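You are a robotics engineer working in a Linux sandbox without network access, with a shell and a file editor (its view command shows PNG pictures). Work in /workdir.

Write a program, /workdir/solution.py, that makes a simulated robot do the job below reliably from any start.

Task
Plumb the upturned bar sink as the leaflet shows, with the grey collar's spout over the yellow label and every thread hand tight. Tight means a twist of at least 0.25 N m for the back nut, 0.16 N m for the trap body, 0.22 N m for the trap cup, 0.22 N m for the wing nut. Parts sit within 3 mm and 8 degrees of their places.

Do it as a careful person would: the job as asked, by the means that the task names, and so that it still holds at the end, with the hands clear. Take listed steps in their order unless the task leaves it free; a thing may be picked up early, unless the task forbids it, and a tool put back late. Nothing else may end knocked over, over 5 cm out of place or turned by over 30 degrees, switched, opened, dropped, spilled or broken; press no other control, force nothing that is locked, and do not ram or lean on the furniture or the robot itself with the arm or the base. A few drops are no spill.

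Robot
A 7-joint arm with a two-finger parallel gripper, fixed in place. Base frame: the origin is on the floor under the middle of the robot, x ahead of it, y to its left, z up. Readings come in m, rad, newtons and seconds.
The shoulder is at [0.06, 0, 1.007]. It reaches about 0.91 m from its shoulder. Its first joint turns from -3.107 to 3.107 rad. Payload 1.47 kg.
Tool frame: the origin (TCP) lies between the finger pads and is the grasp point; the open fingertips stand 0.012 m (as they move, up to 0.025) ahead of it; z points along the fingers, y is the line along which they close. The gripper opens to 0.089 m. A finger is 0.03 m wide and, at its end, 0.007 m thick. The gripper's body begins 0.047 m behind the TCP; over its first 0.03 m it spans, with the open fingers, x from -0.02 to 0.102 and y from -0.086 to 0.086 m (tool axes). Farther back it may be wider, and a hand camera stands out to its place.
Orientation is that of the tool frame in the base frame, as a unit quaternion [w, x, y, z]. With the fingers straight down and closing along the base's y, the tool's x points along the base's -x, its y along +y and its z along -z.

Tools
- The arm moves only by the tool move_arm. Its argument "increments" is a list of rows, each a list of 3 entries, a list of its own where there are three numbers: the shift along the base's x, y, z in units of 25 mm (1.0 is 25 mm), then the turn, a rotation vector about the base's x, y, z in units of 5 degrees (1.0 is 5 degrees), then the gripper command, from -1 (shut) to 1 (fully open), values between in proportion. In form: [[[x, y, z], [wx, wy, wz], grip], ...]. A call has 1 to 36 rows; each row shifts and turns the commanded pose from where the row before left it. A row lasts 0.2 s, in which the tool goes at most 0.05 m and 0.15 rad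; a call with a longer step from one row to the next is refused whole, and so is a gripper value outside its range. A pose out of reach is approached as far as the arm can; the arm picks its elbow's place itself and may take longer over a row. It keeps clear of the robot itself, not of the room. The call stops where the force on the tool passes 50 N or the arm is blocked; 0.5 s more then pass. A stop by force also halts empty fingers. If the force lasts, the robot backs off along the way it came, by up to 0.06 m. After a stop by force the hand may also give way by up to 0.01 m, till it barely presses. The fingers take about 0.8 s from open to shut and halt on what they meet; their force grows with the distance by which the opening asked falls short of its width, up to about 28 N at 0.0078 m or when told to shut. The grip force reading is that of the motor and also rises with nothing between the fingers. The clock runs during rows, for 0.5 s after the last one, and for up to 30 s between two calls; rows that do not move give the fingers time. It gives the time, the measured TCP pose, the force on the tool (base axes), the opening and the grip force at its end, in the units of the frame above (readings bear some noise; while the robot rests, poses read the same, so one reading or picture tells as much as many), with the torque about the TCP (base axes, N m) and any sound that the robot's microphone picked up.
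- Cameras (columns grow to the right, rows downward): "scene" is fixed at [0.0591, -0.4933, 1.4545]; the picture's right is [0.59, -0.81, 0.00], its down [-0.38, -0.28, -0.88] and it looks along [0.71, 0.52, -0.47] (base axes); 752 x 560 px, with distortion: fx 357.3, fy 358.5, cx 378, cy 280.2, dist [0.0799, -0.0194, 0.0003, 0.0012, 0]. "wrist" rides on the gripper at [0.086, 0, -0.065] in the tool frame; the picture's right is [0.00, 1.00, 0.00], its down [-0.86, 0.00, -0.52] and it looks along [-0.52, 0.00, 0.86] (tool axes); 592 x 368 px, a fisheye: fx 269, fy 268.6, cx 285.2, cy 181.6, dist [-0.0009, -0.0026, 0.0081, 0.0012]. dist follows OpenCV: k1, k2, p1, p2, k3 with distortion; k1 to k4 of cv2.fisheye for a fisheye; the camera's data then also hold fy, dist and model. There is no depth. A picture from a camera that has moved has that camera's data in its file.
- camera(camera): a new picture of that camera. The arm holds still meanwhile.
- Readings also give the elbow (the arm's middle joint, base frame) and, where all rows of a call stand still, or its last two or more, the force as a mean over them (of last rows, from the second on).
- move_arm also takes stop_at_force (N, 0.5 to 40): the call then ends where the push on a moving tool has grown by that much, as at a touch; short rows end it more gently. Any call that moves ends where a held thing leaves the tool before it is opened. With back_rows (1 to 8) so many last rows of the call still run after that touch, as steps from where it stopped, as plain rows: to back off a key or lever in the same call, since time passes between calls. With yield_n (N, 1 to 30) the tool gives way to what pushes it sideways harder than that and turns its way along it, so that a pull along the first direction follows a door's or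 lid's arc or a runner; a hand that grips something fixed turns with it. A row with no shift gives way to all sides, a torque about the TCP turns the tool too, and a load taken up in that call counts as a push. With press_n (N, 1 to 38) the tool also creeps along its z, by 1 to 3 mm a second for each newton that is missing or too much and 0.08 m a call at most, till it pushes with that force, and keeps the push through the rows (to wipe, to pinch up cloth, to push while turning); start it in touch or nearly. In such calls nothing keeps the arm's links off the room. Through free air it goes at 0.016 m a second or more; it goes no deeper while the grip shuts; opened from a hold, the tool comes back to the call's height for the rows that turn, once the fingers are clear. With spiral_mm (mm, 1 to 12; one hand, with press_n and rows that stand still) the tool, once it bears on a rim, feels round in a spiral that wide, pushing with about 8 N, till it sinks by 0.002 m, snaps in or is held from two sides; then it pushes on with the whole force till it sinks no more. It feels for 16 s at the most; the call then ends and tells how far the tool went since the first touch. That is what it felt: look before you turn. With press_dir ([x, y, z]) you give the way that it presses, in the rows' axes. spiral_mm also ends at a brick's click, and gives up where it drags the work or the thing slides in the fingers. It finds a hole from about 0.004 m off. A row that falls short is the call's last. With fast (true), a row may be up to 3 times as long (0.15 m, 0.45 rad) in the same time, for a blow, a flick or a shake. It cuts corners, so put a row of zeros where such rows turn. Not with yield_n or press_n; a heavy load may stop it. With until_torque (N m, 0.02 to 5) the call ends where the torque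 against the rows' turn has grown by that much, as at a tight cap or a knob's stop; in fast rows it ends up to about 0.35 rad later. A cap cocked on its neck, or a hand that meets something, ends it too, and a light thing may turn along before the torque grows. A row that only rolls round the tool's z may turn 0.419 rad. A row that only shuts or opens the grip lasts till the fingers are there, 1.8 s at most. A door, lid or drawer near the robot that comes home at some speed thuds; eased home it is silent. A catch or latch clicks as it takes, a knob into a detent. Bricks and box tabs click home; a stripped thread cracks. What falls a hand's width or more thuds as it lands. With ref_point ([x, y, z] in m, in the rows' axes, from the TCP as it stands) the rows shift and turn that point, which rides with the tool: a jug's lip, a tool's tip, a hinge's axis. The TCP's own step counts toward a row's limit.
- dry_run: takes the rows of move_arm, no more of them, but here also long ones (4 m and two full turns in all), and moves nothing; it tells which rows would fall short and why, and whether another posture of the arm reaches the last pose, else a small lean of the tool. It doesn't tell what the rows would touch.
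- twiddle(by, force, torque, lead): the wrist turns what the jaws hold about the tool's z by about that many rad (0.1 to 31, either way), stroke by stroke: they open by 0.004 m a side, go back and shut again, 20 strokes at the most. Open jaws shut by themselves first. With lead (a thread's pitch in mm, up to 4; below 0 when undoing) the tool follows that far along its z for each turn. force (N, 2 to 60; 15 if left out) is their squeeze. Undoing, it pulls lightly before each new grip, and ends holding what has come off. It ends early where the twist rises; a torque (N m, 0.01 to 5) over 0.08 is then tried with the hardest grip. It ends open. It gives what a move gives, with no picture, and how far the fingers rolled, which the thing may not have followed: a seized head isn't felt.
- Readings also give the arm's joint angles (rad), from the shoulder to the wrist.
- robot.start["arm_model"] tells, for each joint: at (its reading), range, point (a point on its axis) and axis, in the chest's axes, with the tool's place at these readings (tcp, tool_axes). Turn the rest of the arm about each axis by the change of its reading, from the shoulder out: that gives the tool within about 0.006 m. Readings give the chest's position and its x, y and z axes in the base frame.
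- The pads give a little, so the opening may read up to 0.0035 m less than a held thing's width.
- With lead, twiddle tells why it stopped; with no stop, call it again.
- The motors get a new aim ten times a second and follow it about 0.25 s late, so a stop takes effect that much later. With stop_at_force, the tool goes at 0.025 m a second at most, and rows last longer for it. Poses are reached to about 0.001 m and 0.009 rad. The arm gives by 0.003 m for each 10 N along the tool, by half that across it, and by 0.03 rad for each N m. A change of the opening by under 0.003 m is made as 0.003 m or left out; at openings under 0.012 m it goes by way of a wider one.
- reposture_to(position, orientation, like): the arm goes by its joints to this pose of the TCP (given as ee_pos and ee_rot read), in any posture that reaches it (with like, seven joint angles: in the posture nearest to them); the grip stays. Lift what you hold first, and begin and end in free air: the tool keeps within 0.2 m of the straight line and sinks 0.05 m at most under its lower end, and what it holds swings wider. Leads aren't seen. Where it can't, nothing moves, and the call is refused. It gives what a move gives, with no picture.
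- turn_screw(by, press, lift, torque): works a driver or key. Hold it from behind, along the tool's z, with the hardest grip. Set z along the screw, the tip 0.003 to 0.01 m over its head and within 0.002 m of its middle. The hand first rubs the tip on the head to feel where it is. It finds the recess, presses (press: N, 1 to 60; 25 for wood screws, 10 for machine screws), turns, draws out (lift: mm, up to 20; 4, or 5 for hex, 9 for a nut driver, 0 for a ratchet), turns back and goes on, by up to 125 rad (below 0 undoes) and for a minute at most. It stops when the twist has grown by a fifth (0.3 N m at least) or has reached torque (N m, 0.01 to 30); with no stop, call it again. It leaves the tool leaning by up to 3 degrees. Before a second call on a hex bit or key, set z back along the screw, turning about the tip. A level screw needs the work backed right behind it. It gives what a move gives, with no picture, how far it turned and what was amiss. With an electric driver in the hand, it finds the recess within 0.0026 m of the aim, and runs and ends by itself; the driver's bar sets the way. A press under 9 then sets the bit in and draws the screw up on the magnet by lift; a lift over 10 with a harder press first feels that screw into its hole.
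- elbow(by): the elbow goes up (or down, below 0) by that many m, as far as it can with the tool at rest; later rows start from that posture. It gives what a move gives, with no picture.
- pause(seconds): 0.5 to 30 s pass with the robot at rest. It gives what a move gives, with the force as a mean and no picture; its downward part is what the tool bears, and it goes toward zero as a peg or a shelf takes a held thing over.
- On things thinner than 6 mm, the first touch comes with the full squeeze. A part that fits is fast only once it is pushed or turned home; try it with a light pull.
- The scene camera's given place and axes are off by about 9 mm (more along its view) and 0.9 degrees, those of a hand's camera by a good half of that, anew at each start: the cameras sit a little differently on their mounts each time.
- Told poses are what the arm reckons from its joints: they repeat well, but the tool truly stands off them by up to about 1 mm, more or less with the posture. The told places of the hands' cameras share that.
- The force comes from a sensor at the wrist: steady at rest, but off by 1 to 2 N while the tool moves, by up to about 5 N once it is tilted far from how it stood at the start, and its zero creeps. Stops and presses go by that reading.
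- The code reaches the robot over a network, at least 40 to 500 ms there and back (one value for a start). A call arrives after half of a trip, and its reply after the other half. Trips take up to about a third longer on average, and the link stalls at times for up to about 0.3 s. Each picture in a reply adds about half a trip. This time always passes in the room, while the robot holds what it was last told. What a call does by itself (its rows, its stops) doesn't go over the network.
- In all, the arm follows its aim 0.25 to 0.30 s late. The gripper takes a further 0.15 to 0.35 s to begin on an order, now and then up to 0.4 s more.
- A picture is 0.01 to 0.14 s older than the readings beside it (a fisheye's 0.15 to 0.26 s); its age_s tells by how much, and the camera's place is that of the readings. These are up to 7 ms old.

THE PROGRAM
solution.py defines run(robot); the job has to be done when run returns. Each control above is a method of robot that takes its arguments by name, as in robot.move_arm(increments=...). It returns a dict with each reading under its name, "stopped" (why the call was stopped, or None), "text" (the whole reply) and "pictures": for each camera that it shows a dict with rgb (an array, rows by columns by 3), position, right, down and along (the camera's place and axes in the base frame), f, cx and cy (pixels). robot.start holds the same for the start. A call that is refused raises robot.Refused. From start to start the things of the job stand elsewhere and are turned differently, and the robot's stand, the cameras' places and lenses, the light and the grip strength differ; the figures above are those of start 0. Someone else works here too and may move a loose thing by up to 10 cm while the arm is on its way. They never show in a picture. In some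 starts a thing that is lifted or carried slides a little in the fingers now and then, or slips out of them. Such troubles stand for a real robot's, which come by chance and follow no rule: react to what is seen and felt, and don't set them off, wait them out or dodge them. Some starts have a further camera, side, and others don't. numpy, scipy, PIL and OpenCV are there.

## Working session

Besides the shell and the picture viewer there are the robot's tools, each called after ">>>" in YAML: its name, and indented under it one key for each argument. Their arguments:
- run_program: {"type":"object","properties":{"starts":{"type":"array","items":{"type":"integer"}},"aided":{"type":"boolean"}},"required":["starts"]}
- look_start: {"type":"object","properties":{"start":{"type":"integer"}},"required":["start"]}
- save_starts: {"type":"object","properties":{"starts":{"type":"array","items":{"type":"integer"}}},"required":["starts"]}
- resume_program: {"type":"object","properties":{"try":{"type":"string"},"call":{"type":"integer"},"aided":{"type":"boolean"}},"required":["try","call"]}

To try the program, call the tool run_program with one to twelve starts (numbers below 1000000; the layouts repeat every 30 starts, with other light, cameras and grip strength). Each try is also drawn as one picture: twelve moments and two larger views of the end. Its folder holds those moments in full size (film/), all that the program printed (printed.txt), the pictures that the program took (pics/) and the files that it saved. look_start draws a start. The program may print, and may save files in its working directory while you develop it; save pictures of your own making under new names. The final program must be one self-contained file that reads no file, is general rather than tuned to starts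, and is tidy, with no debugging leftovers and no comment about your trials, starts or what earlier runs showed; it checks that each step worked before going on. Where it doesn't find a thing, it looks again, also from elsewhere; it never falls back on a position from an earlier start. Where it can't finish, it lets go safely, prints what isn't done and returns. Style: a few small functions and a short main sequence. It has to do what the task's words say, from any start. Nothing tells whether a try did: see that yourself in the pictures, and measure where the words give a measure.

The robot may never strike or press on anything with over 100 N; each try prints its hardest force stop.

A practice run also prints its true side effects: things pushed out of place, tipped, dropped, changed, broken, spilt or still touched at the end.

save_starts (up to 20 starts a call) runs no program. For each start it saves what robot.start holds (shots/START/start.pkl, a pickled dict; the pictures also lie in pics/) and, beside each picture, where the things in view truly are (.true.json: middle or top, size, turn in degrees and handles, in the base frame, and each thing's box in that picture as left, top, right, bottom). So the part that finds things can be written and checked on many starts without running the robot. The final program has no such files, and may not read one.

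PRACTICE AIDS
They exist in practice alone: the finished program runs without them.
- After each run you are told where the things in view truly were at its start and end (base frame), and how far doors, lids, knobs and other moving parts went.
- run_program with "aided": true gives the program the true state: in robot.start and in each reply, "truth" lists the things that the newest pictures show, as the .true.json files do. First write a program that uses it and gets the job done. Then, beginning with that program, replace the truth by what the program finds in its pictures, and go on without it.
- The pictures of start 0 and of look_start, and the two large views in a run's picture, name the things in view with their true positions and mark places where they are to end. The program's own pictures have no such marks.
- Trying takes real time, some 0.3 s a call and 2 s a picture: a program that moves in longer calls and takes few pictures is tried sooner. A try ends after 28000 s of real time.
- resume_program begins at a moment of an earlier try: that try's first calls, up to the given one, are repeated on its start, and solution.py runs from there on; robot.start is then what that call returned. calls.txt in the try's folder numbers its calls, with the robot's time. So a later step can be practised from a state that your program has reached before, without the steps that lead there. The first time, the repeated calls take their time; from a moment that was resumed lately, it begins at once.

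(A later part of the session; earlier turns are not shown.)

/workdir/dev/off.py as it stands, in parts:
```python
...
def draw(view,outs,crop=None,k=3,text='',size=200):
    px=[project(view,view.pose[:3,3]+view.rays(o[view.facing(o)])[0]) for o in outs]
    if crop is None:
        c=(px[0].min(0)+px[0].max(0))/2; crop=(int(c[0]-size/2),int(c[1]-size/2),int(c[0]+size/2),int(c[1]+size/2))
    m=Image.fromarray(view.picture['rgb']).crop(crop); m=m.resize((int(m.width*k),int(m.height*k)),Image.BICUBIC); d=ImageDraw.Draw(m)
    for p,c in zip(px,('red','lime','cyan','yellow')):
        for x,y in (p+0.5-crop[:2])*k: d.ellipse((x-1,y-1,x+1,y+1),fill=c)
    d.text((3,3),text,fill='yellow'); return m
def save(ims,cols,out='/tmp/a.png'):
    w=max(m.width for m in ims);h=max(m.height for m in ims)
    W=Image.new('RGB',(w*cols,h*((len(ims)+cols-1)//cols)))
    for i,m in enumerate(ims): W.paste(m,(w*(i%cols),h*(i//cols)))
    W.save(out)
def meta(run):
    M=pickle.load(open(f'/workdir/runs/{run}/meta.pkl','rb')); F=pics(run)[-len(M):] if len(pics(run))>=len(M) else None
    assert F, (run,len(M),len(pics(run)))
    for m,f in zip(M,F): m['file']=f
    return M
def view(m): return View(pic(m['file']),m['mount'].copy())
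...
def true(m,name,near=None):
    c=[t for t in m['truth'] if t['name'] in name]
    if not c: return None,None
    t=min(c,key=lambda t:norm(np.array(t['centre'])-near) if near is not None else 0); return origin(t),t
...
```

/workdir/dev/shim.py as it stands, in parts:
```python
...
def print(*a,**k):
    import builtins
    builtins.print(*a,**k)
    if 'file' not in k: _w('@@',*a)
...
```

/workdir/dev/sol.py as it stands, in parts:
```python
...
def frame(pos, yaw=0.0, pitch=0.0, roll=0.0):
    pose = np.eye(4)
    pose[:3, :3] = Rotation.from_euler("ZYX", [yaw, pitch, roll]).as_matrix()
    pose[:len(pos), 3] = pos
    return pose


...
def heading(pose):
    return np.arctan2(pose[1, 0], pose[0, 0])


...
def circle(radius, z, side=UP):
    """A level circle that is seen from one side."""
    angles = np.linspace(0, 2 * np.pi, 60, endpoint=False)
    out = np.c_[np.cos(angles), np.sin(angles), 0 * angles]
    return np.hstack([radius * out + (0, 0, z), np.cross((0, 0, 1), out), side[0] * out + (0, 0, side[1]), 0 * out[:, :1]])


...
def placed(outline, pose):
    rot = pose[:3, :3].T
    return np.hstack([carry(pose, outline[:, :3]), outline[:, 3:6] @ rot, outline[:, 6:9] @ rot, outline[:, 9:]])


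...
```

>>> run_program:
  starts: [273,274,275,276,277,278]
  aided: true

```text
start 273: the program ran to its end; ended at 1721 s after 891 calls; force stops 0; side effects: none; picture: runs/049_start273/film.png
truly, at the start (base frame, m): bar sink middle [0.527, 0.145, 0.818], turned -90.0 degrees; black gasket middle [0.437, 0.473, 0.758], turned -116.0 degrees; overflow collar middle [0.708, 0.349, 0.749], turned -48.0 degrees; black gasket middle [0.404, 0.405, 0.758], turned -116.0 degrees; dip tube middle [0.56, -0.072, 0.777], turned -10.0 degrees; red seal middle [0.505, 0.44, 0.758], turned -116.0 degrees; blue washer middle [0.473, 0.372, 0.758], turned -116.0 degrees; clamp disc middle [0.724, -0.095, 0.744], turned 132.0 degrees; back nut middle [0.35, 0.249, 0.746], turned 161.0 degrees; trap body middle [0.733, 0.086, 0.765], turned 14.0 degrees; trap cup middle [0.457, -0.198, 0.768], turned 111.0 degrees; wing nut middle [0.355, 0.078, 0.75], turned -19.0 degrees; seal rest middle [0.455, 0.423, 0.748], turned -116.0 degrees
truly, at the end (base frame, m): bar sink middle [0.527, 0.145, 0.818], turned -90.0 degrees; black gasket middle [0.437, 0.473, 0.758], turned -116.0 degrees; overflow collar middle [0.708, 0.349, 0.749], turned -48.0 degrees; black gasket middle [0.404, 0.405, 0.758], turned -116.0 degrees; dip tube middle [0.56, -0.072, 0.777], turned -10.0 degrees; red seal middle [0.505, 0.44, 0.758], turned -116.0 degrees; clamp disc middle [0.527, 0.035, 0.752], turned -2.0 degrees; back nut middle [0.35, 0.249, 0.746], turned 161.0 degrees; trap body middle [0.733, 0.086, 0.765], turned 14.0 degrees; trap cup middle [0.457, -0.198, 0.768], turned 111.0 degrees; wing nut middle [0.69, -0.093, 0.748], turned -170.0 degrees
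blue washer: INJECTED DROP at [0.149 0.099 0.096]
clamp disc: INJECTED DROP at [0.173 0.074 0.096]
clamp disc: INJECTED DROP at [0.167 0.019 0.075]
clamp disc: the hand finds no room to take it
clamp disc: the hand finds no room to take it
clamp disc: INJECTED DROP at [ 0.177 -0.05   0.091]
wing nut: INJECTED DROP at [0.161 0.106 0.056]
wing nut: INJECTED DROP at [0.175 0.009 0.055]
wing nut: its thread does not run to a tight seat
wing nut: its thread does not run to a tight seat
wing nut: the fingers did not close on it
wing nut: its thread does not run to a tight seat
wing nut: there is no open place for it
wing nut: there is no open place for it
wing nut: there is no open place for it
wing nut: there is no open place for it
wing nut: there is no open place for it
wing nut: there is no open place for it
Not done: wing nut

start 274: the program ran to its end; ended at 1395 s after 651 calls; force stops 0; side effects: none; picture: runs/049_start274/film.png
truly, at the start (base frame, m): bar sink middle [0.51, 0.199, 0.818], turned -88.0 degrees; black gasket middle [0.417, 0.499, 0.758], turned -97.0 degrees; overflow collar middle [0.456, 0.591, 0.749], turned -11.0 degrees; black gasket middle [0.408, 0.423, 0.758], turned -97.0 degrees; dip tube middle [0.637, -0.029, 0.777], turned -100.0 degrees; red seal middle [0.492, 0.49, 0.758], turned -97.0 degrees; blue washer middle [0.483, 0.414, 0.758], turned -97.0 degrees; clamp disc middle [0.69, 0.066, 0.744], turned -111.0 degrees; back nut middle [0.594, 0.494, 0.746], turned 178.0 degrees; trap body middle [0.472, -0.033, 0.765], turned 178.0 degrees; trap cup middle [0.374, -0.112, 0.768], turned -178.0 degrees; wing nut middle [0.586, -0.07, 0.75], turned 115.0 degrees; seal rest middle [0.45, 0.456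, 0.748], turned -97.0 degrees
truly, at the end (base frame, m): bar sink middle [0.51, 0.199, 0.818], turned -88.0 degrees; black gasket middle [0.417, 0.499, 0.758], turned -97.0 degrees; overflow collar middle [0.456, 0.591, 0.749], turned -11.0 degrees; black gasket middle [0.408, 0.423, 0.758], turned -97.0 degrees; dip tube middle [0.637, -0.029, 0.777], turned -100.0 degrees; red seal middle [0.492, 0.49, 0.758], turned -97.0 degrees; clamp disc middle [0.513, 0.089, 0.752], turned -44.0 degrees; back nut middle [0.594, 0.494, 0.746], turned 178.0 degrees; trap body middle [0.472, -0.033, 0.765], turned 178.0 degrees; trap cup middle [0.374, -0.112, 0.768], turned -178.0 degrees; wing nut middle [0.454, 0.055, 0.753], turned -57.0 degrees; waste leaflet middle [0.866, 0.13, 0.873], turned -93.0 degrees
blue washer: INJECTED DROP at [ 0.154 -0.099  0.052]
clamp disc: INJECTED DROP at [0.172 0.061 0.092]
clamp disc: INJECTED DROP at [0.137 0.084 0.089]
clamp disc: INJECTED DROP at [0.15  0.082 0.097]
wing nut: INJECTED DROP at [ 0.182 -0.027  0.077]
wing nut: INJECTED DROP at [ 0.144 -0.02   0.074]
wing nut: its thread does not run to a tight seat
wing nut: there is no open place for it
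wing nut: there is no open place for it
wing nut: there is no open place for it
wing nut: there is no open place for it
wing nut: there is no open place for it
wing nut: there is no open place for it
wing nut: there is no open place for it
wing nut: there is no open place for it
wing nut: there is no open place for it
Not done: wing nut

start 275: the program ran to its end; ended at 1420 s after 715 calls; force stops 1, the hardest at 122 N; side effects: none; picture: runs/049_start275/film.png
truly, at the start (base frame, m): bar sink middle [0.482, 0.12, 0.818], turned -90.0 degrees; black gasket middle [0.371, 0.468, 0.758], turned -86.0 degrees; overflow collar middle [0.555, 0.413, 0.749], turned 117.0 degrees; black gasket middle [0.377, 0.392, 0.758], turned -86.0 degrees; dip tube middle [0.681, 0.148, 0.777], turned 128.0 degrees; red seal middle [0.447, 0.474, 0.758], turned -86.0 degrees; blue washer middle [0.453, 0.398, 0.758], turned -86.0 degrees; clamp disc middle [0.649, -0.109, 0.744], turned -94.0 degrees; back nut middle [0.589, 0.547, 0.746], turned -132.0 degrees; trap body middle [0.507, -0.175, 0.765], turned -113.0 degrees; trap cup middle [0.353, -0.127, 0.768], turned -174.0 degrees; wing nut middle [0.324, 0.047, 0.75], turned -100.0 degrees; seal rest middle [0.412, 0.433, 0.748], turned -86.0 degrees
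truly, at the end (base frame, m): bar sink middle [0.482, 0.12, 0.818], turned -90.0 degrees; black gasket middle [0.371, 0.468, 0.758], turned -86.0 degrees; overflow collar middle [0.555, 0.413, 0.749], turned 117.0 degrees; black gasket middle [0.377, 0.392, 0.758], turned -86.0 degrees; dip tube middle [0.681, 0.148, 0.777], turned 128.0 degrees; red seal middle [0.447, 0.474, 0.758], turned -86.0 degrees; clamp disc middle [0.484, 0.01, 0.752], turned -104.0 degrees; back nut middle [0.589, 0.547, 0.746], turned -132.0 degrees; trap body middle [0.507, -0.175, 0.765], turned -113.0 degrees; trap cup middle [0.353, -0.127, 0.768], turned -174.0 degrees; wing nut middle [0.455, 0.01, 0.755], turned 80.0 degrees
blue washer: INJECTED DROP at [0.181 0.    0.052]
blue washer: the hand did not get through (stopped in row 1: the force on the tool passed its limit at 122 N (the readings are from after the stop); the commanded pose is now the measured one)
clamp disc: INJECTED DROP at [0.184 0.073 0.07 ]
clamp disc: INJECTED DROP at [0.162 0.017 0.093]
clamp disc: it cannot be made out
clamp disc: it is not where it was seen
clamp disc: INJECTED DROP at [ 0.14  -0.074  0.089]
wing nut: INJECTED DROP at [ 0.137 -0.032  0.086]
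wing nut: it is not where it was seen
wing nut: its thread does not run to a tight seat
wing nut: there is no open place for it
wing nut: there is no open place for it
wing nut: there is no open place for it
wing nut: there is no open place for it
wing nut: there is no open place for it
wing nut: there is no open place for it
wing nut: there is no open place for it
wing nut: there is no open place for it
wing nut: there is no open place for it
Not done: wing nut

start 276: the program ran to its end; ended at 1927 s after 1008 calls; force stops 0; side effects: none; picture: runs/049_start276/film.png
truly, at the start (base frame, m): bar sink middle [0.616, 0.072, 0.818], turned 94.0 degrees; black gasket middle [0.542, 0.385, 0.758], turned -100.0 degrees; overflow collar middle [0.743, 0.331, 0.749], turned -142.0 degrees; black gasket middle [0.529, 0.31, 0.758], turned -100.0 degrees; dip tube middle [0.689, -0.233, 0.777], turned -48.0 degrees; red seal middle [0.617, 0.372, 0.758], turned -100.0 degrees; blue washer middle [0.604, 0.297, 0.758], turned -100.0 degrees; clamp disc middle [0.587, -0.261, 0.744], turned -141.0 degrees; back nut middle [0.418, 0.267, 0.746], turned 56.0 degrees; trap body middle [0.492, -0.207, 0.765], turned -82.0 degrees; trap cup middle [0.669, -0.151, 0.768], turned -130.0 degrees; wing nut middle [0.44, 0.054, 0.75], turned 112.0 degrees
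truly, at the end (base frame, m): bar sink middle [0.616, 0.072, 0.818], turned 94.0 degrees; black gasket middle [0.542, 0.385, 0.758], turned -100.0 degrees; overflow collar middle [0.743, 0.331, 0.749], turned -142.0 degrees; black gasket middle [0.529, 0.31, 0.758], turned -100.0 degrees; dip tube middle [0.689, -0.233, 0.777], turned -48.0 degrees; red seal middle [0.617, 0.372, 0.758], turned -100.0 degrees; clamp disc middle [0.608, 0.183, 0.752], turned 106.0 degrees; back nut middle [0.418, 0.267, 0.746], turned 56.0 degrees; trap body middle [0.492, -0.207, 0.765], turned -82.0 degrees; trap cup middle [0.669, -0.151, 0.768], turned -130.0 degrees; wing nut middle [0.6, -0.302, 0.748], turned -180.0 degrees
blue washer: INJECTED DROP at [ 0.138 -0.038  0.09 ]
clamp disc: INJECTED DROP at [ 0.185 -0.043  0.067]
clamp disc: INJECTED DROP at [ 0.172 -0.044  0.077]
clamp disc: INJECTED DROP at [0.176 0.062 0.092]
wing nut: INJECTED DROP at [ 0.117 -0.073  0.073]
wing nut: INJECTED DROP at [ 0.119 -0.097  0.062]
wing nut: its thread does not run to a tight seat
wing nut: its thread does not run to a tight seat
wing nut: its thread does not run to a tight seat
wing nut: its thread does not run to a tight seat
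wing nut: its thread does not run to a tight seat
wing nut: there is no open place for it
wing nut: there is no open place for it
wing nut: there is no open place for it
wing nut: there is no open place for it
wing nut: there is no open place for it
Not done: wing nut

start 277: the program ran to its end; ended at 2663 s after 1329 calls; force stops 0; side effects: none; picture: runs/049_start277/film.png
truly, at the start (base frame, m): bar sink middle [0.546, 0.181, 0.818], turned -2.0 degrees; black gasket middle [0.395, 0.435, 0.758], turned -92.0 degrees; overflow collar middle [0.615, 0.513, 0.749], turned -114.0 degrees; black gasket middle [0.393, 0.359, 0.758], turned -92.0 degrees; dip tube middle [0.502, -0.013, 0.777], turned -2.0 degrees; red seal middle [0.471, 0.433, 0.758], turned -92.0 degrees; blue washer middle [0.469, 0.357, 0.758], turned -92.0 degrees; clamp disc middle [0.345, 0.07, 0.744], turned 172.0 degrees; back nut middle [0.489, 0.544, 0.746], turned 178.0 degrees; trap body middle [0.493, -0.112, 0.765], turned 169.0 degrees; trap cup middle [0.586, -0.245, 0.768], turned 27.0 degrees; wing nut middle [0.697, -0.092, 0.75], turned -59.0 degrees
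truly, at the end (base frame, m): bar sink middle [0.546, 0.181, 0.818], turned -2.0 degrees; black gasket middle [0.395, 0.435, 0.758], turned -92.0 degrees; overflow collar middle [0.615, 0.513, 0.749], turned -114.0 degrees; black gasket middle [0.393, 0.359, 0.758], turned -92.0 degrees; dip tube middle [0.502, -0.013, 0.777], turned -2.0 degrees; red seal middle [0.471, 0.433, 0.758], turned -92.0 degrees; blue washer middle [0.657, 0.179, 0.746], turned 127.0 degrees; clamp disc middle [0.657, 0.178, 0.752], turned 159.0 degrees; back nut middle [0.489, 0.544, 0.746], turned 178.0 degrees; trap body middle [0.493, -0.112, 0.765], turned 169.0 degrees; trap cup middle [0.586, -0.245, 0.768], turned 27.0 degrees; wing nut middle [0.63, 0.141, 0.754], turned -18.0 degrees; waste leaflet middle [0.859, 0.249, 0.873], turned -91.0 degrees; seal rest middle [0.432, 0.396, 0.748], turned -92.0 degrees
blue washer: INJECTED DROP at [0.139 0.066 0.078]
clamp disc: INJECTED DROP at [0.163 0.1   0.071]
clamp disc: INJECTED DROP at [0.163 0.078 0.072]
clamp disc: it is not on its post
clamp disc: it is not on its post
clamp disc: it is not on its post
clamp disc: INJECTED DROP at [ 0.162 -0.092  0.077]
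wing nut: INJECTED DROP at [ 0.122 -0.039  0.105]
wing nut: its thread does not run to a tight seat
wing nut: it is not where it was seen
wing nut: its thread does not run to a tight seat
wing nut: its thread does not run to a tight seat
wing nut: its thread does not run to a tight seat
wing nut: its thread does not run to a tight seat
wing nut: its thread does not run to a tight seat
wing nut: its thread does not run to a tight seat
wing nut: its thread does not run to a tight seat
wing nut: its thread does not run to a tight seat
wing nut: its thread does not run to a tight seat
Not done: wing nut

start 278: the program ran to its end; ended at 1572 s after 769 calls; force stops 1, the hardest at 50 N; side effects: none; picture: runs/049_start278/film.png
truly, at the start (base frame, m): bar sink middle [0.454, 0.063, 0.818], turned -167.0 degrees; black gasket middle [0.376, 0.346, 0.758], turned -73.0 degrees; overflow collar middle [0.632, 0.299, 0.749], turned 40.0 degrees; black gasket middle [0.399, 0.273, 0.758], turned -73.0 degrees; dip tube middle [0.696, -0.173, 0.777], turned -43.0 degrees; red seal middle [0.449, 0.369, 0.758], turned -73.0 degrees; blue washer middle [0.471, 0.296, 0.758], turned -73.0 degrees; clamp disc middle [0.679, 0.008, 0.744], turned -151.0 degrees; back nut middle [0.715, 0.448, 0.746], turned -3.0 degrees; trap body middle [0.458, -0.172, 0.765], turned -108.0 degrees; trap cup middle [0.574, -0.154, 0.768], turned 168.0 degrees; wing nut middle [0.535, -0.288, 0.75], turned 146.0 degrees; seal rest middle [0.424, 0.321, 0.748], turned -73.0 degrees
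truly, at the end (base frame, m): bar sink middle [0.454, 0.063, 0.818], turned -167.0 degrees; black gasket middle [0.376, 0.346, 0.758], turned -73.0 degrees; overflow collar middle [0.632, 0.299, 0.749], turned 40.0 degrees; black gasket middle [0.399, 0.273, 0.758], turned -73.0 degrees; dip tube middle [0.696, -0.173, 0.777], turned -43.0 degrees; red seal middle [0.449, 0.369, 0.758], turned -73.0 degrees; blue washer middle [0.346, 0.039, 0.746], turned 20.0 degrees; clamp disc middle [0.346, 0.039, 0.752], turned -16.0 degrees; back nut middle [0.715, 0.448, 0.746], turned -3.0 degrees; trap body middle [0.458, -0.172, 0.765], turned -108.0 degrees; trap cup middle [0.574, -0.154, 0.768], turned 168.0 degrees; wing nut middle [0.346, 0.039, 0.767], turned 31.0 degrees; seal rest middle [0.424, 0.321, 0.748], turned -73.0 degrees
blue washer: INJECTED DROP at [ 0.146 -0.053  0.093]
clamp disc: INJECTED DROP at [ 0.149 -0.014  0.102]
clamp disc: INJECTED DROP at [0.142 0.064 0.107]
clamp disc: INJECTED DROP at [ 0.132 -0.095  0.09 ]
wing nut: INJECTED DROP at [ 0.163 -0.109  0.063]
wing nut: INJECTED DROP at [ 0.139 -0.082  0.072]
wing nut: its thread does not run to a tight seat
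All parts are fitted.
```

```bash
cd /workdir/runs; grep -n -B16 -A6 "passed its limit" 049_start275/log.txt | cut -c1-270 | head -40; echo; grep -n -B14 -A6 "passed its limit" 049_start278/log.txt | cut -c1-270 | head -40
```

```text
103-## survey back nut score=0.95 form=0 at [0.591 0.547 0.74 ] yaw 0.0 ERR [2. 0. 0.] 132.0 tilt 0
104-## survey overflow collar score=0.86 form=0 at [0.549 0.427 0.74 ] yaw -62.1 ERR [0.4 1.5 0. ] 0.9 tilt 0
105-## survey trap cup score=0.68 form=0 at [ 0.354 -0.128  0.74 ] yaw 0.0 ERR [ 1.  -1.   0.5] 174.0 tilt 0
106-## survey trap body score=0.92 form=0 at [ 0.507 -0.158  0.768] yaw -22.0 ERR [ 1.1 -0.9  3. ] 1.0 tilt 90
107-## survey wing nut score=0.75 form=0 at [0.327 0.049 0.74 ] yaw 80.2 ERR [3. 2. 0.] -179.8 tilt 0
108-## survey dip tube score=0.58 form=0 at [0.681 0.145 0.74 ] yaw 0.0 ERR [-0.  -3.   0.5] -128.0 tilt 0
109-## survey blue washer score=0.39 form=0 at [ 0.486 -0.032  0.74 ] yaw 0.0 ERR [ 0. -5. -4.] -75.0 tilt 0
110-82 128.1 seek>hover>travel rep [0.4861, -0.0326, 0.9712] y1.52 t15 j-1.86 F[-0.4, 0.2, 0.3] T-0.03 o0.0311 g0.0 
111-83 134.9 seek>hover>travel mov [0.4858, -0.033, 0.8189] y1.52 t15 j-2.00 F[-0.3, 0.4, -0.2] T-0.02 o0.0572 g0.1 
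112-84 seek>hover camera
113-## locate blue washer score=0.9 share=0.58 slant=0.0 form=0 all=[[0.9, 0.58]] at [ 0.4865 -0.0283  0.74  ] yaw 0.0 ERR [ 0.5 -1.3 -4. ] -75.0 tilt 0
114-85 137.8 pick_up>pick_up>hover>travel mov [0.4857, -0.0333, 0.9708] y1.52 t15 j-1.86 F[-0.1, 0.8, -0.4] T-0.02 o0.0572 g0.0 
115-86 140.9 pick_up>pick_up>hover>travel rep [0.4859, -0.0282, 0.971] y-0.07 t0 j-0.01 F[0.4, 0.1, 0.4] T-0.01 o0.0572 g0.1 
116-87 147.8 pick_up>pick_up>hover>travel mov [0.4861, -0.0283, 0.8158] y-0.06 t0 j0.01 F[-0.1, 0.2, 0.3] T-0.01 o0.0572 g0.1 
117-88 pick_up>pick_up>hover camera
118-## locate blue washer score=0.87 share=0.52 slant=0.0 form=0 all=[[0.87, 0.52]] at [ 0.484  -0.0262  0.74  ] yaw 0.0 ERR [-2.   0.8 -4. ] -75.0 tilt 0
119:89 149.9 pick_up>pick_up mov [0.4844, -0.0276, 0.787] y-0.06 t0 j-0.01 F[0.1, -1.2, 2.3] T0.0 o0.0576 g0.1 STOP stopped in row 1: the force on the tool passed its limit at 122 N (the readings are from after the stop); the  stops so far: 1, the hardest at 122 N
120:@@ blue washer: the hand did not get through (stopped in row 1: the force on the tool passed its limit at 122 N (the readings are from after the stop); the commanded pose is now the measured one)
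121-90 152.1 survey>travel mov [0.4839, -0.0264, 1.0395] y-0.06 t0 j-0.00 F[0.2, 0.0, -0.3] T-0.01 o0.0572 g0.0  stops so far: 1, the hardest at 122 N
122-91 154.3 survey>travel rep [0.439, -0.2411, 1.0399] y-0.57 t0 j0.01 F[0.1, 0.1, 0.5] T0.0 o0.0572 g0.1  stops so far: 1, the hardest at 122 N
123-92 156.1 survey>travel mov [0.4384, -0.2429, 1.0399] y-0.57 t0 j0.01 F[0.6, 0.5, 0.3] T-0.01 o0.0572 g0.1  stops so far: 1, the hardest at 122 N
124-93 survey camera
125-94 158.1 survey>travel rep [0.5058, 0.0602, 1.0398] y0.13 t0 j0.00 F[0.4, 0.4, -0.1] T-0.01 o0.0572 g0.1  stops so far: 1, the hardest at 122 N
126-95 159.1 survey>travel mov [0.5063, 0.0583, 1.0401] y0.13 t0 j-0.00 F[0.0, 0.3, 0.2] T-0.01 o0.0572 g0.0  stops so far: 1, the hardest at 122 N

110-## survey dip tube score=0.57 form=0 at [ 0.696 -0.176  0.74 ] yaw 0.0 ERR [ 0.  -3.   0.5] 43.0 tilt 0
111-## survey blue washer score=0.43 form=0 at [0.3357 0.083  0.743 ] yaw 0.0 ERR [ 1.7  1.  -1. ] 7.0 tilt 0
112-84 149.7 seek>hover>travel rep [0.335, 0.0829, 0.9709] y3.09 t0 j-2.79 F[0.2, 0.1, 0.3] T0.0 o0.0308 g0.1 
113-85 156.7 seek>hover>travel mov [0.3357, 0.0829, 0.8193] y3.09 t0 j-2.78 F[0.1, 0.3, 0.7] T0.01 o0.0568 g0.0 
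114-86 seek>hover camera
115-## locate blue washer score=0.84 share=0.72 slant=0.0 form=0 all=[[0.84, 0.72]] at [0.3342 0.082  0.743 ] yaw 0.0 ERR [ 0.2 -0.  -1. ] 7.0 tilt 0
116-87 159.3 pick_up>pick_up>hover>travel mov [0.3351, 0.0831, 0.9704] y3.09 t0 j-2.79 F[0.1, -0.4, 0.5] T0.01 o0.0568 g0.1 
117-88 160.4 pick_up>pick_up>hover>travel rep [0.3344, 0.0816, 0.9708] y3.09 t0 j-2.79 F[0.1, 0.3, 0.3] T0.0 o0.0568 g0.1 
118-89 167.4 pick_up>pick_up>hover>travel mov [0.334, 0.0816, 0.8187] y3.09 t0 j-2.78 F[0.2, 0.3, 0.3] T0.01 o0.0568 g0.1 
119-90 pick_up>pick_up>hover camera
120-## locate blue washer score=0.86 share=0.63 slant=0.0 form=0 all=[[0.86, 0.63]] at [0.3346 0.0819 0.743 ] yaw 0.0 ERR [ 0.6 -0.1 -1. ] 7.0 tilt 0
121-91 169.2 pick_up>pick_up mov [0.3349, 0.082, 0.7855] y3.09 t0 j-2.79 F[0.3, -0.1, 0.6] T0.0 o0.0568 g0.1 
122-92 172.2 pick_up>pick_up>feel mov [0.335, 0.082, 0.766] y3.09 t0 j-2.79 F[0.0, 0.2, 0.7] T0.0 o0.0568 g0.1 STOP stopped in row 8: the force on the tool changed by as much as was asked; the commanded pose now lies on the ro
123-93 173.3 pick_up>pick_up mov [0.3345, 0.0816, 0.7669] y3.09 t0 j-2.79 F[-0.2, 0.9, 0.7] T-0.01 o0.0568 g0.0 
124:94 174.8 pick_up>pick_up>grip mov [0.3351, 0.0826, 0.7682] y3.09 t0 j-2.79 F[0.0, 1.1, 0.7] T0.01 o0.042 g27.5 STOP stopped in row 1: the force on the tool passed its limit at 50 N (the readings are from after the stop); the c stops so far: 1, the hardest at 50 N
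125-95 pick_up camera
126-## took blue washer  at [0.3346 0.0826 0.743 ] yaw 177.1 ERR [ 1.6  0.6 -1. ] -175.9 tilt 0
127-## way sink low=[0.89, 0.89, 0.89, 0.89, 0.89, 0.89, 0.89, 0.89, 0.89, 0.89, 0.89, 0.89, 0.89] j=[0.35, -0.14, -0.06, 2.9, -0.02, 0.38, -2.79] at [0.3476 0.0398 0.8442] yaw -156.0 ERR [-140.5  -31.1  104.2] 11.0 tilt 0
128-96 177.9 line_up>line_up>sight_post>bring mov [0.3347, 0.0819, 0.8869] y3.09 t0 j-2.77 F[0.4, 0.5, 0.5] T-0.01 o0.042 g27.8  stops so far: 1, the hardest at 50 N
129-97 179.5 line_up>line_up>sight_post>bring rep [0.3365, 0.0788, 0.8873] y2.61 t0 j-2.29 F[0.2, 0.5, 0.1] T0.01 o0.042 g27.2  stops so far: 1, the hardest at 50 N
130-98 181.2 line_up>line_up>sight_post>bring rep [0.3372, 0.0752, 0.887] y2.12 t0 j-1.84 F[0.2, 0.6, 0.0] T-0.01 o0.042 g27.8  stops so far: 1, the hardest at 50 N
```

```bash
cd /workdir/runs; for r in 273 274 275 276; do echo == $r; grep "^## \(survey\|locate\|took\|rake\) wing\|@@ wing" 049_start$r/log.txt | awk '/INJECTED/{f=1} f' | cut -c1-230 | head -24; done
```

```text
== 273
@@ wing nut: INJECTED DROP at [0.161 0.106 0.056]
## survey wing nut score=0.29 form=0 at [0.6353 0.0212 0.743 ] yaw 91.7 ERR [ 2.3  0.2 -1. ] -175.3 tilt 0
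## locate wing nut score=0.59 share=0.52 slant=0.0 form=0 all=[[0.59, 0.52], [0.42, 0.37]] at [0.6337 0.0204 0.743 ] yaw 87.0 ERR [ 0.7 -0.6 -1. ] -180.0 tilt 0
## locate wing nut score=0.57 share=0.51 slant=0.0 form=0 all=[[0.57, 0.51], [0.4, 0.36]] at [0.6336 0.0208 0.743 ] yaw 86.9 ERR [ 0.6 -0.2 -1. ] 179.9 tilt 0
## took wing nut  at [0.6338 0.0208 0.743 ] yaw -93.1 ERR [-0.2 -0.2 -1. ] -0.1 tilt 0
@@ wing nut: INJECTED DROP at [0.175 0.009 0.055]
## survey wing nut score=0.36 form=0 at [ 0.564 -0.005  0.74 ] yaw 51.6 ERR [ 1.  2. -2.] 174.6 tilt 97
## locate wing nut score=0.53 share=0.37 slant=0.0 form=1 all=[[0.5, 0.3], [0.53, 0.37]] at [ 0.5613 -0.0055  0.74  ] yaw -23.6 ERR [-1.7  1.5 -2. ] 99.4 tilt 97
## locate wing nut score=0.55 share=0.29 slant=0.0 form=1 all=[[0.42, 0.31], [0.55, 0.29]] at [0.5503 0.0137 0.74  ] yaw 37.4 ERR [-12.7  20.7  -2. ] 160.4 tilt 97
## survey wing nut score=0.22 form=0 at [ 0.564 -0.005  0.74 ] yaw 51.6 ERR [ 1.  2. -2.] 174.6 tilt 97
## locate wing nut score=0.55 share=0.36 slant=0.0 form=1 all=[[0.47, 0.27], [0.55, 0.36]] at [ 0.5614 -0.0054  0.74  ] yaw -23.9 ERR [-1.6  1.6 -2. ] 99.1 tilt 97
## locate wing nut score=0.54 share=0.33 slant=0.0 form=1 all=[[0.42, 0.38], [0.54, 0.33]] at [0.5564 0.0034 0.74  ] yaw 179.4 ERR [-6.6 10.4 -2. ] -57.6 tilt 97
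## rake wing nut  at [ 0.564 -0.005  0.74 ] yaw 0.0 ERR [ 1.  2. -2.] 123.0 tilt 97
@@ wing nut: its thread does not run to a tight seat
## survey wing nut score=0.16 form=0 at [ 0.564 -0.005  0.74 ] yaw 45.8 ERR [ 1.  2. -2.] 168.8 tilt 97
## locate wing nut score=0.53 share=0.32 slant=0.0 form=1 all=[[0.46, 0.27], [0.53, 0.32]] at [ 0.564  -0.0019  0.74  ] yaw -29.1 ERR [ 1.   5.1 -2. ] 93.9 tilt 97
## rake wing nut  at [ 0.564 -0.005  0.74 ] yaw 0.0 ERR [ 1.  2. -2.] 123.0 tilt 97
@@ wing nut: its thread does not run to a tight seat
## survey wing nut score=0.1 form=1 at [ 0.564 -0.005  0.74 ] yaw -27.7 ERR [ 1.  2. -2.] 95.3 tilt 97
## locate wing nut score=0.63 share=0.41 slant=0.0 form=1 all=[[0.57, 0.3], [0.63, 0.41]] at [ 0.5642 -0.0076  0.74  ] yaw -32.7 ERR [ 1.2 -0.6 -2. ] 90.3 tilt 97
## locate wing nut score=0.64 share=0.44 slant=0.0 form=1 all=[[0.52, 0.37], [0.64, 0.44]] at [ 0.5615 -0.0054  0.74  ] yaw -21.9 ERR [-1.5  1.6 -2. ] 101.1 tilt 97
@@ wing nut: the fingers did not close on it
## survey wing nut score=0.16 form=1 at [0.507 0.301 0.74 ] yaw -119.4 ERR [-61. 314.   2.] 9.6 tilt 117
## locate wing nut score=0.0 share=0.27 slant=0.0 form=1 all=[[0.0, 0.26], [0.0, 0.27]] at [0.4917 0.3466 0.74  ] yaw -25.9 ERR [-76.3 359.6   2. ] 103.1 tilt 117
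== 274
@@ wing nut: INJECTED DROP at [ 0.182 -0.027  0.077]
## survey wing nut score=0.41 form=0 at [0.489 0.046 0.74 ] yaw 120.3 ERR [ 2. -6. -4.] 173.3 tilt 0
## locate wing nut score=0.53 share=0.45 slant=0.0 form=0 all=[[0.53, 0.45], [0.46, 0.34]] at [0.4871 0.054  0.74  ] yaw 129.0 ERR [ 0.1  2.  -4. ] -178.0 tilt 0
## locate wing nut score=0.5 share=0.49 slant=0.0 form=0 all=[[0.5, 0.49], [0.52, 0.32]] at [0.4877 0.0535 0.74  ] yaw 129.5 ERR [ 0.7  1.5 -4. ] -177.5 tilt 0
## took wing nut  at [0.4875 0.0535 0.74  ] yaw -50.5 ERR [ 0.5  1.5 -4. ] 27.5 tilt 0
## locate wing nut score=0.52 share=0.63 slant=0.0 form=0 all=[[0.52, 0.63], [0.45, 0.39]] at [ 0.5714 -0.1514  0.74  ] yaw 121.2 ERR [ 0.4 -0.4  0. ] 179.2 tilt 0
## locate wing nut score=0.59 share=0.61 slant=0.0 form=0 all=[[0.59, 0.61], [0.43, 0.3]] at [ 0.5711 -0.1514  0.74  ] yaw 119.1 ERR [ 0.1 -0.4  0. ] 177.1 tilt 0
## took wing nut  at [ 0.5714 -0.1512  0.74  ] yaw -60.9 ERR [ 0.4 -0.2 -0. ] -2.9 tilt 0
@@ wing nut: INJECTED DROP at [ 0.144 -0.02   0.074]
## survey wing nut score=0.45 form=1 at [0.456 0.046 0.74 ] yaw 45.8 ERR [-0. -8. -3.] 100.8 tilt 90
## locate wing nut score=0.5 share=0.28 slant=0.0 form=0 all=[[0.5, 0.28], [0.68, 0.21]] at [0.4513 0.0639 0.74  ] yaw 73.7 ERR [-4.7  9.9 -3. ] 128.7 tilt 90
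## survey wing nut score=0.27 form=1 at [0.456 0.046 0.74 ] yaw 45.8 ERR [-0. -8. -3.] 100.8 tilt 90
## locate wing nut score=0.67 share=0.28 slant=0.0 form=1 all=[[0.48, 0.22], [0.67, 0.28]] at [0.4537 0.0497 0.74  ] yaw 39.5 ERR [-2.3 -4.3 -3. ] 94.5 tilt 90
## rake wing nut  at [0.456 0.046 0.74 ] yaw 0.0 ERR [-0. -8. -3.] 55.0 tilt 90
@@ wing nut: its thread does not run to a tight seat
## survey wing nut score=0.14 form=1 at [0.456 0.046 0.74 ] yaw 45.8 ERR [  1. -10.  -3.] 100.8 tilt 90
## locate wing nut score=0.71 share=0.36 slant=0.0 form=1 all=[[0.5, 0.25], [0.71, 0.36]] at [0.4516 0.0527 0.74  ] yaw 28.6 ERR [-3.4 -3.3 -3. ] 83.6 tilt 90
## locate wing nut score=0.56 share=0.37 slant=0.0 form=1 all=[[0.38, 0.28], [0.56, 0.37]] at [0.4487 0.0527 0.74  ] yaw 30.4 ERR [-6.3 -3.3 -3. ] 85.4 tilt 90
## locate wing nut score=0.56 share=0.39 slant=0.0 form=1 all=[[0.38, 0.29], [0.56, 0.39]] at [0.4489 0.0522 0.74  ] yaw 31.1 ERR [-6.1 -3.8 -3. ] 86.1 tilt 90
## took wing nut  at [0.4488 0.0525 0.74  ] yaw 31.1 ERR [-5.2 -3.5 -3. ] 88.1 tilt 90
@@ wing nut: there is no open place for it
@@ wing nut: there is no open place for it
@@ wing nut: there is no open place for it
@@ wing nut: there is no open place for it
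== 275
@@ wing nut: INJECTED DROP at [ 0.137 -0.032  0.086]
## survey wing nut score=0.17 form=1 at [0.4525 0.0107 0.743 ] yaw -4.8 ERR [-2.5  0.7 -2. ] -82.8 tilt 76
## locate wing nut score=0.34 share=0.44 slant=0.0 form=0 all=[[0.34, 0.44], [0.66, 0.3]] at [0.4444 0.0129 0.743 ] yaw 167.9 ERR [-10.6   2.9  -2. ] 89.9 tilt 76
## locate wing nut score=0.63 share=0.47 slant=0.0 form=1 all=[[0.57, 0.41], [0.63, 0.47]] at [0.4562 0.0097 0.743 ] yaw -12.3 ERR [ 1.2 -0.3 -2. ] -90.3 tilt 76
## locate wing nut score=0.66 share=0.35 slant=0.0 form=1 all=[[0.37, 0.33], [0.66, 0.35]] at [0.45  0.011 0.743] yaw -6.3 ERR [-5.  1. -2.] -84.3 tilt 76
## locate wing nut score=0.7 share=0.34 slant=0.0 form=1 all=[[0.36, 0.39], [0.7, 0.34]] at [0.4626 0.007  0.743 ] yaw -48.5 ERR [ 7.6 -3.  -2. ] -126.5 tilt 76
@@ wing nut: it is not where it was seen
## survey wing nut score=0.17 form=1 at [0.4526 0.0106 0.743 ] yaw -4.8 ERR [-2.4  0.6 -2. ] -82.8 tilt 76
## locate wing nut score=0.66 share=0.32 slant=0.0 form=1 all=[[0.35, 0.25], [0.66, 0.32]] at [0.4619 0.007  0.743 ] yaw -50.8 ERR [ 6.9 -3.  -2. ] -128.8 tilt 76
## survey wing nut score=0.1 form=1 at [0.4616 0.2566 0.743 ] yaw 137.5 ERR [  6.6 246.6  -2. ] 59.5 tilt 76
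@@ wing nut: its thread does not run to a tight seat
## survey wing nut score=0.11 form=1 at [0.4526 0.0107 0.743 ] yaw -4.8 ERR [-2.4  0.7 -2. ] -82.8 tilt 76
## locate wing nut score=0.64 share=0.37 slant=0.0 form=1 all=[[0.36, 0.3], [0.64, 0.37]] at [0.4503 0.0104 0.743 ] yaw -7.1 ERR [-4.7  0.4 -2. ] -85.1 tilt 76
## locate wing nut score=0.35 share=0.48 slant=0.0 form=0 all=[[0.35, 0.48], [0.68, 0.31]] at [0.4451 0.0131 0.743 ] yaw 158.0 ERR [-9.9  3.1 -2. ] 80.0 tilt 76
## locate wing nut score=0.63 share=0.5 slant=0.0 form=1 all=[[0.6, 0.44], [0.63, 0.5]] at [0.4558 0.0091 0.743 ] yaw -13.8 ERR [ 0.8 -0.9 -2. ] -91.8 tilt 76
## locate wing nut score=0.66 share=0.37 slant=0.0 form=1 all=[[0.37, 0.28], [0.66, 0.37]] at [0.4499 0.0111 0.743 ] yaw -7.7 ERR [-5.1  1.1 -2. ] -85.7 tilt 76
## took wing nut  at [0.4498 0.0109 0.7429] yaw -7.7 ERR [-4.2  0.9 -2.1] -85.7 tilt 76
@@ wing nut: there is no open place for it
@@ wing nut: there is no open place for it
@@ wing nut: there is no open place for it
@@ wing nut: there is no open place for it
@@ wing nut: there is no open place for it
@@ wing nut: there is no open place for it
@@ wing nut: there is no open place for it
== 276
@@ wing nut: INJECTED DROP at [ 0.117 -0.073  0.073]
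## survey wing nut score=0.22 form=0 at [0.6846 0.1607 0.743 ] yaw 80.2 ERR [ 0.6  1.7 -1. ] -176.8 tilt 0
## locate wing nut score=0.59 share=0.62 slant=0.0 form=0 all=[[0.59, 0.62], [0.4, 0.28]] at [0.6832 0.1596 0.743 ] yaw 77.5 ERR [-0.8  0.6 -1. ] -179.5 tilt 0
## locate wing nut score=0.61 share=0.66 slant=0.0 form=0 all=[[0.61, 0.66], [0.4, 0.4]] at [0.6829 0.1593 0.743 ] yaw -102.7 ERR [-1.1  0.3 -1. ] 0.3 tilt 0
## took wing nut  at [0.6827 0.1593 0.743 ] yaw -102.7 ERR [-0.3  0.3 -1. ] 0.3 tilt 0
## locate wing nut score=0.55 share=0.66 slant=0.0 form=0 all=[[0.55, 0.66], [0.41, 0.34]] at [ 0.6008 -0.3008  0.74  ] yaw 90.9 ERR [ 0.8 -0.8  0. ] -179.1 tilt 0
## took wing nut  at [ 0.6004 -0.3008  0.74  ] yaw -89.1 ERR [ 0.4 -0.8  0. ] 0.9 tilt 0
@@ wing nut: INJECTED DROP at [ 0.119 -0.097  0.062]
## survey wing nut score=0.33 form=1 at [0.6845 0.1579 0.743 ] yaw -159.5 ERR [3.5 0.9 1. ] 87.5 tilt 128
## survey wing nut score=0.2 form=1 at [0.6845 0.1579 0.743 ] yaw -159.5 ERR [3.5 0.9 1. ] 87.5 tilt 128
## rake wing nut  at [0.6845 0.1579 0.743 ] yaw 0.0 ERR [3.5 0.9 1. ] -113.0 tilt 128
@@ wing nut: its thread does not run to a tight seat
## survey wing nut score=0.37 form=1 at [0.7147 0.1548 0.743 ] yaw 160.4 ERR [ 1.7 -0.2  1. ] 90.4 tilt 128
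## survey wing nut score=0.22 form=1 at [0.7147 0.1548 0.743 ] yaw 160.4 ERR [ 1.7 -0.2  1. ] 90.4 tilt 128
## rake wing nut  at [0.7147 0.1548 0.743 ] yaw 0.0 ERR [ 1.7 -0.2  1. ] -70.0 tilt 128
@@ wing nut: its thread does not run to a tight seat
## survey wing nut score=0.56 form=1 at [0.75 0.13 0.74] yaw 143.2 ERR [1. 1. 1.] 89.2 tilt 90
## survey wing nut score=0.34 form=1 at [0.75 0.13 0.74] yaw 143.2 ERR [1. 1. 1.] 89.2 tilt 90
## rake wing nut  at [0.75 0.13 0.74] yaw 0.0 ERR [1. 1. 1.] -54.0 tilt 90
@@ wing nut: its thread does not run to a tight seat
## survey wing nut score=0.56 form=1 at [0.753 0.082 0.74 ] yaw 85.9 ERR [-2. -1.  1.] 81.9 tilt 90
## survey wing nut score=0.33 form=1 at [0.753 0.082 0.74 ] yaw 85.9 ERR [-2. -1.  1.] 81.9 tilt 90
## rake wing nut  at [0.753 0.082 0.74 ] yaw 0.0 ERR [-2. -1.  1.] -4.0 tilt 90
@@ wing nut: its thread does not run to a tight seat
```

```bash
cd /workdir/dev; cat slips.py; python3 slips.py 2>&1 | tail -45 | cut -c1-200; cat > t31.py <<'EOF'
from off import *
ims=[]; D=[]
for run in sys.argv[1:]:
    last=None
    for m in meta(run):
        if 'hover' not in m['who']: continue
        p=[(k,v) for k,v in m['poses'].items() if k[0]=='wing nut']
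        o,t=true(m,'wing nut')
        if not t or t['tilt']<20 or not p or norm(p[0][1][:2,3]-o[:2,3])>0.03 or norm(m['pose'][:2,3]-o[:2,3])>0.06: continue
        D.append((run,m,t))
        key=(tuple(t['centre']),round(heading(m['pose'])))
        if key==last: continue
        last=key
        v=view(m); ims.append(draw(v,[placed(circle(0.0003,0),frame(t['centre']))],k=2.5,size=120,text=f"{run[-3:]} {m['n']} t{t['tilt']} y{t['yaw']} z{t['centre'][2]}"))
print(len(D),D[0][2])
pickle.dump(D,open('wing.pkl','wb'))
save(ims,6)
EOF
python3 t31.py 049_start273 049_start274 049_start275 049_start276 049_start277 049_start278
```

```text
import glob,re,sys
for f in sorted(glob.glob('/workdir/runs/04[2-9]*/log.txt')+glob.glob('/workdir/runs/0[5-9]*/log.txt')):
    L=open(f).read().split('\n')
    for i,l in enumerate(L):
        if l.startswith('@@') and ('left the tool' in l or 'slipped' in l or 'askew' in l):
            j=max(k for k in range(i) if L[k].startswith('## way') and 'low=' in L[k]) if any('low=' in x for x in L[:i]) else i-3
            calls=[x for x in L[j:i] if x[:1].isdigit() and 'camera' not in x]
            k=next((k for k,x in enumerate(calls) if 'left the tool' in x or ' g0.' in x),len(calls)-1)
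            c=calls[k]; pos=re.search(r'\[(.*?)\]',c).group(1)
            name=l[3:].split(':')[0]
            nxt=next((x for x in L[i:] if x.startswith('## survey '+name)),'')
            sink=[x for x in L[:i] if x.startswith('## track') or x.startswith('## calib')][-1]
            print(f.split('/')[3],name,'|',c.split()[2][:18],k,'of',len(eval(re.search(r'low=(\[.*?\])',L[j]).group(1))) if 'low=' in L[j] else '?',pos,'| tail',re.search(r'at \[(.*?)\]',sink).group(1)[:14],'|',nxt[nxt.find('score'):][:95])
042_start228 clamp disc | line_up>sight_post 1 of 3 0.7481, 0.0967, 0.8278 | tail 0.5606 0.1957  | score=0.78 form=0 at [0.753 0.097 0.74 ] yaw 0.0 ERR [2.  1.  0.5] 162.0 tilt 0
042_start228 back nut | set_aside>bring>tr 2 of 0 0.805, 0.4132, 0.9779 | tail 0.5601 0.195   | score=0.52 form=0 at [0.81  0.418 0.74 ] yaw 0.0 ERR [-0.  3.  0.] 75.0 tilt 0
042_start228 back nut | set_aside>bring>tr 10 of 0 0.7182, -0.1266, 0.9574 | tail 0.5601 0.195   | score=0.58 form=0 at [ 0.726 -0.071  0.74 ] yaw 0.0 ERR [0. 2. 0.] -10.0 tilt 180
042_start228 red seal | line_up>sight_post 1 of 4 0.5365, 0.3509, 0.9997 | tail 0.5599 0.1951  | score=0.45 form=0 at [0.552 0.367 0.756] yaw 0.0 ERR [-2.  2.  2.] 104.0 tilt 17
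042_start228 red seal | line_up>sight_post 1 of 4 0.5463, 0.264, 1.0084 | tail 0.5599 0.1951  | score=0.0 form=0 at [ 0.819 -0.467  0.74 ] yaw 0.0 ERR [ 3499. -1199.   713.] -170.0 tilt 90
042_start237 overflow collar | set_aside>bring>tr 5 of 0 0.7851, 0.4154, 0.9886 | tail 0.5365 0.2364  | score=0.32 form=0 at [0.828 0.385 0.74 ] yaw -148.0 ERR [ 3.4 -0.8  0. ] -2.0 tilt 0
043_start240 overflow collar | line_up>sight_post 1 of 5 0.6715, 0.2761, 0.8359 | tail 0.6653 0.0733  | score=0.47 form=0 at [0.66  0.304 0.74 ] yaw -44.9 ERR [ 1.6 -0.2  0. ] -3.9 tilt 0
043_start242 overflow collar | line_up>sight_post 9 of 9 0.4973, 0.005, 0.9664 | tail 0.4991 0.0552  | score=0.87 form=0 at [ 0.66  -0.149  0.74 ] yaw 103.1 ERR [0.3 1.7 0. ] 2.1 tilt 0
043_start243 upper black gasket | line_up>sight_post 2 of 5 0.4516, 0.3474, 0.8845 | tail 0.5264 0.1825  | score=0.53 form=0 at [0.405 0.298 0.74 ] yaw 0.0 ERR [-0.  -2.  -2.5] -66.0 tilt 5
043_start244 blue washer | line_up>sight_post 4 of 6 0.5124, 0.0332, 0.8641 | tail 0.5078 0.2344  | score=0.76 form=0 at [0.516 0.037 0.74 ] yaw 0.0 ERR [-1. -1. -2.] -153.0 tilt 6
043_start244 lower black gasket | line_up>sight_post 0 of 4 0.3901, 0.441, 0.8448 | tail 0.5078 0.2382  | score=0.59 form=0 at [0.408 0.427 0.756] yaw 0.0 ERR [ 0.  -0.   0.5] 78.0 tilt 0
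043_start244 trap body | line_up>sight_post 2 of 6 0.4928, -0.0106, 0.8702 | tail 0.5079 0.2377  | score=0.67 form=2 at [ 0.504 -0.098  0.768] yaw -130.8 ERR [-24.2  22.8   3. ] 1.2 tilt 90
043_start245 red seal | line_up>sight_post 4 of 6 0.4253, 0.226, 1.0044 | tail 0.4822 0.155   | score=0.48 form=0 at [0.507 0.307 0.74 ] yaw 0.0 ERR [ 0. -1.  0.] 120.0 tilt 180
043_start245 red seal | line_up>sight_post 0 of 4 0.493, 0.3271, 0.8376 | tail 0.4823 0.1553  | score=0.52 form=0 at [0.51  0.316 0.74 ] yaw 0.0 ERR [-1.  0.  0.] 115.0 tilt 180
044_start303 red seal | line_up>sight_post 0 of 5 0.5142, 0.4182, 0.8147 | tail 0.5264 0.1787  | score=0.66 form=0 at [0.507 0.439 0.756] yaw 0.0
044_start305 lower black gasket | line_up>sight_post 0 of 5 0.3587, 0.4067, 0.8096 | tail 0.4819 0.1541  | score=0.53 form=0 at [0.378 0.394 0.756] yaw 0.0
044_start306 red seal | line_up>sight_post 4 of 6 0.5752, 0.1256, 1.0036 | tail 0.6166 0.0388  | score=0.29 form=0 at [0.6187 0.104  0.84  ] yaw 0.0
045_start250 clamp disc | line_up>sight_post 0 of 7 0.5191, 0.008, 0.8558 | tail 0.5329 0.1924  | score=0.47 form=0 at [0.519 0.007 0.74 ] yaw 0.0 ERR [ 1.  -1.   0.5] -167.0 tilt 0
045_start250 clamp disc | line_up>sight_post 2 of 8 0.4807, 0.0621, 0.8887 | tail 0.5329 0.1924  | score=0.43 form=0 at [0.477 0.055 0.74 ] yaw 0.0 ERR [-1.  -2.  -2.5] 151.0 tilt 5
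045_start250 upper black gasket | look_again>sight_p 0 of 0 0.5328, 0.1927, 0.9764 | tail 0.5333 0.1924  | score=0.41 form=0 at [0.426 0.322 0.74 ] yaw 0.0 ERR [ 1.  -1.  -2.5] 102.0 tilt 5
045_start250 red seal | look_again>sight_p 0 of 0 0.5334, 0.1922, 1.0362 | tail 0.534  0.1914  | score=0.56 form=0 at [0.531 0.436 0.74 ] yaw 0.0 ERR [-0. -1.  0.] -91.0 tilt 0
046_start256 trap body | line_up>sight_post 3 of 7 0.4915, -0.0695, 0.8652 | tail 0.4841 0.1598  | score=0.46 form=1 at [ 0.507 -0.095  0.74 ] yaw -90.7 ERR [ 30.6 -15.5   0. ] -156.7 tilt 0
046_start256 red seal | line_up>sight_post 5 of 6 0.4473, 0.1215, 1.0262 | tail 0.4841 0.1604  | score=0.0 form=0 at [0.783 0.301 0.74 ] yaw 0.0 ERR [656. 263. 600.] -111.0 tilt 0
046_start257 clamp disc | line_up>sight_post 3 of 9 0.3747, -0.0575, 0.8045 | tail 0.5547 0.0915  | score=0.72 form=0 at [ 0.375 -0.062  0.74 ] yaw 0.0 ERR [-1.   0.   0.5] 144.0 tilt 0
046_start257 lower black gasket | look_again>sight_p 0 of 0 0.4097, 0.0905, 0.9702 | tail 0.5544 0.0909  | score=0.28 form=0 at [0.4167 0.1848 0.743 ] yaw 0.0 ERR [-0.3  2.8 -0.5] 162.0 tilt 180
046_start257 upper black gasket | look_again>sight_p 0 of 0 0.5547, 0.0918, 0.9773 | tail 0.5545 0.0916  | score=0.44 form=0 at [0.357 0.193 0.74 ] yaw 0.0 ERR [ 2.   1.  -2.5] -128.0 tilt 5
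046_start257 back nut | set_aside>bring>br 1 of 4 0.6111, 0.4472, 0.7872 | tail 0.5545 0.0914  | score=0.61 form=0 at [0.618 0.466 0.74 ] yaw 0.0 ERR [0. 1. 0.] 172.0 tilt 0
046_start259 clamp disc | line_up 5 of 4 0.6662, 0.1713, 0.8275 | tail 0.5209 0.1633  | score=0.25 form=0 at [ 0.585 -0.284  0.74 ] yaw 0.0 ERR [ -52.  -496.    -3.5] 72.0 tilt 180
047_start262 overflow collar | line_up>line_up>si 1 of 9 0.4812, 0.4899, 0.8086 | tail 0.6478 0.1403  | score=0.45 form=0 at [0.489 0.496 0.74 ] yaw -130.8 ERR [ 0.8 -0.6  0. ] 0.2 tilt 0
048_start269 trap cup | line_up>bring 0 of 5 0.6874, -0.2181, 0.8203 | tail 0.5777 0.1289  | score=0.66 form=0 at [ 0.693 -0.215  0.74 ] yaw 0.0 ERR [0.  0.  0.5] 53.0 tilt 0
048_start269 trap cup | line_up>line_up>si 1 of 6 0.6752, -0.1553, 0.8173 | tail 0.5777 0.1289  | score=0.57 form=1 at [ 0.675  -0.158   0.7685] yaw -90.7 ERR [ 1. -2. 29.] -67.7 tilt 0
048_start270 upper black gasket | line_up>line_up>si 1 of 6 0.4444, 0.4545, 0.8083 | tail 0.6656 0.0739  | score=0.4 form=0 at [0.468 0.463 0.756] yaw 0.0 ERR [-0.   0.   2.5] 40.0 tilt 16
048_start270 upper black gasket | line_up>line_up>si 6 of 8 0.6089, 0.2128, 0.9075 | tail 0.6656 0.0739  | score=0.51 form=0 at [0.534 0.172 0.74 ] yaw 0.0 ERR [ 1.  -1.  -2.5] -4.0 tilt 4
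29 {'name': 'wing nut', 'centre': [0.563, -0.007, 0.752], 'size': [0.04, 0.018, 0.02], 'yaw': -123.0, 'tilt': 97, 'foot_top_z': [0.734, 0.771]}
```

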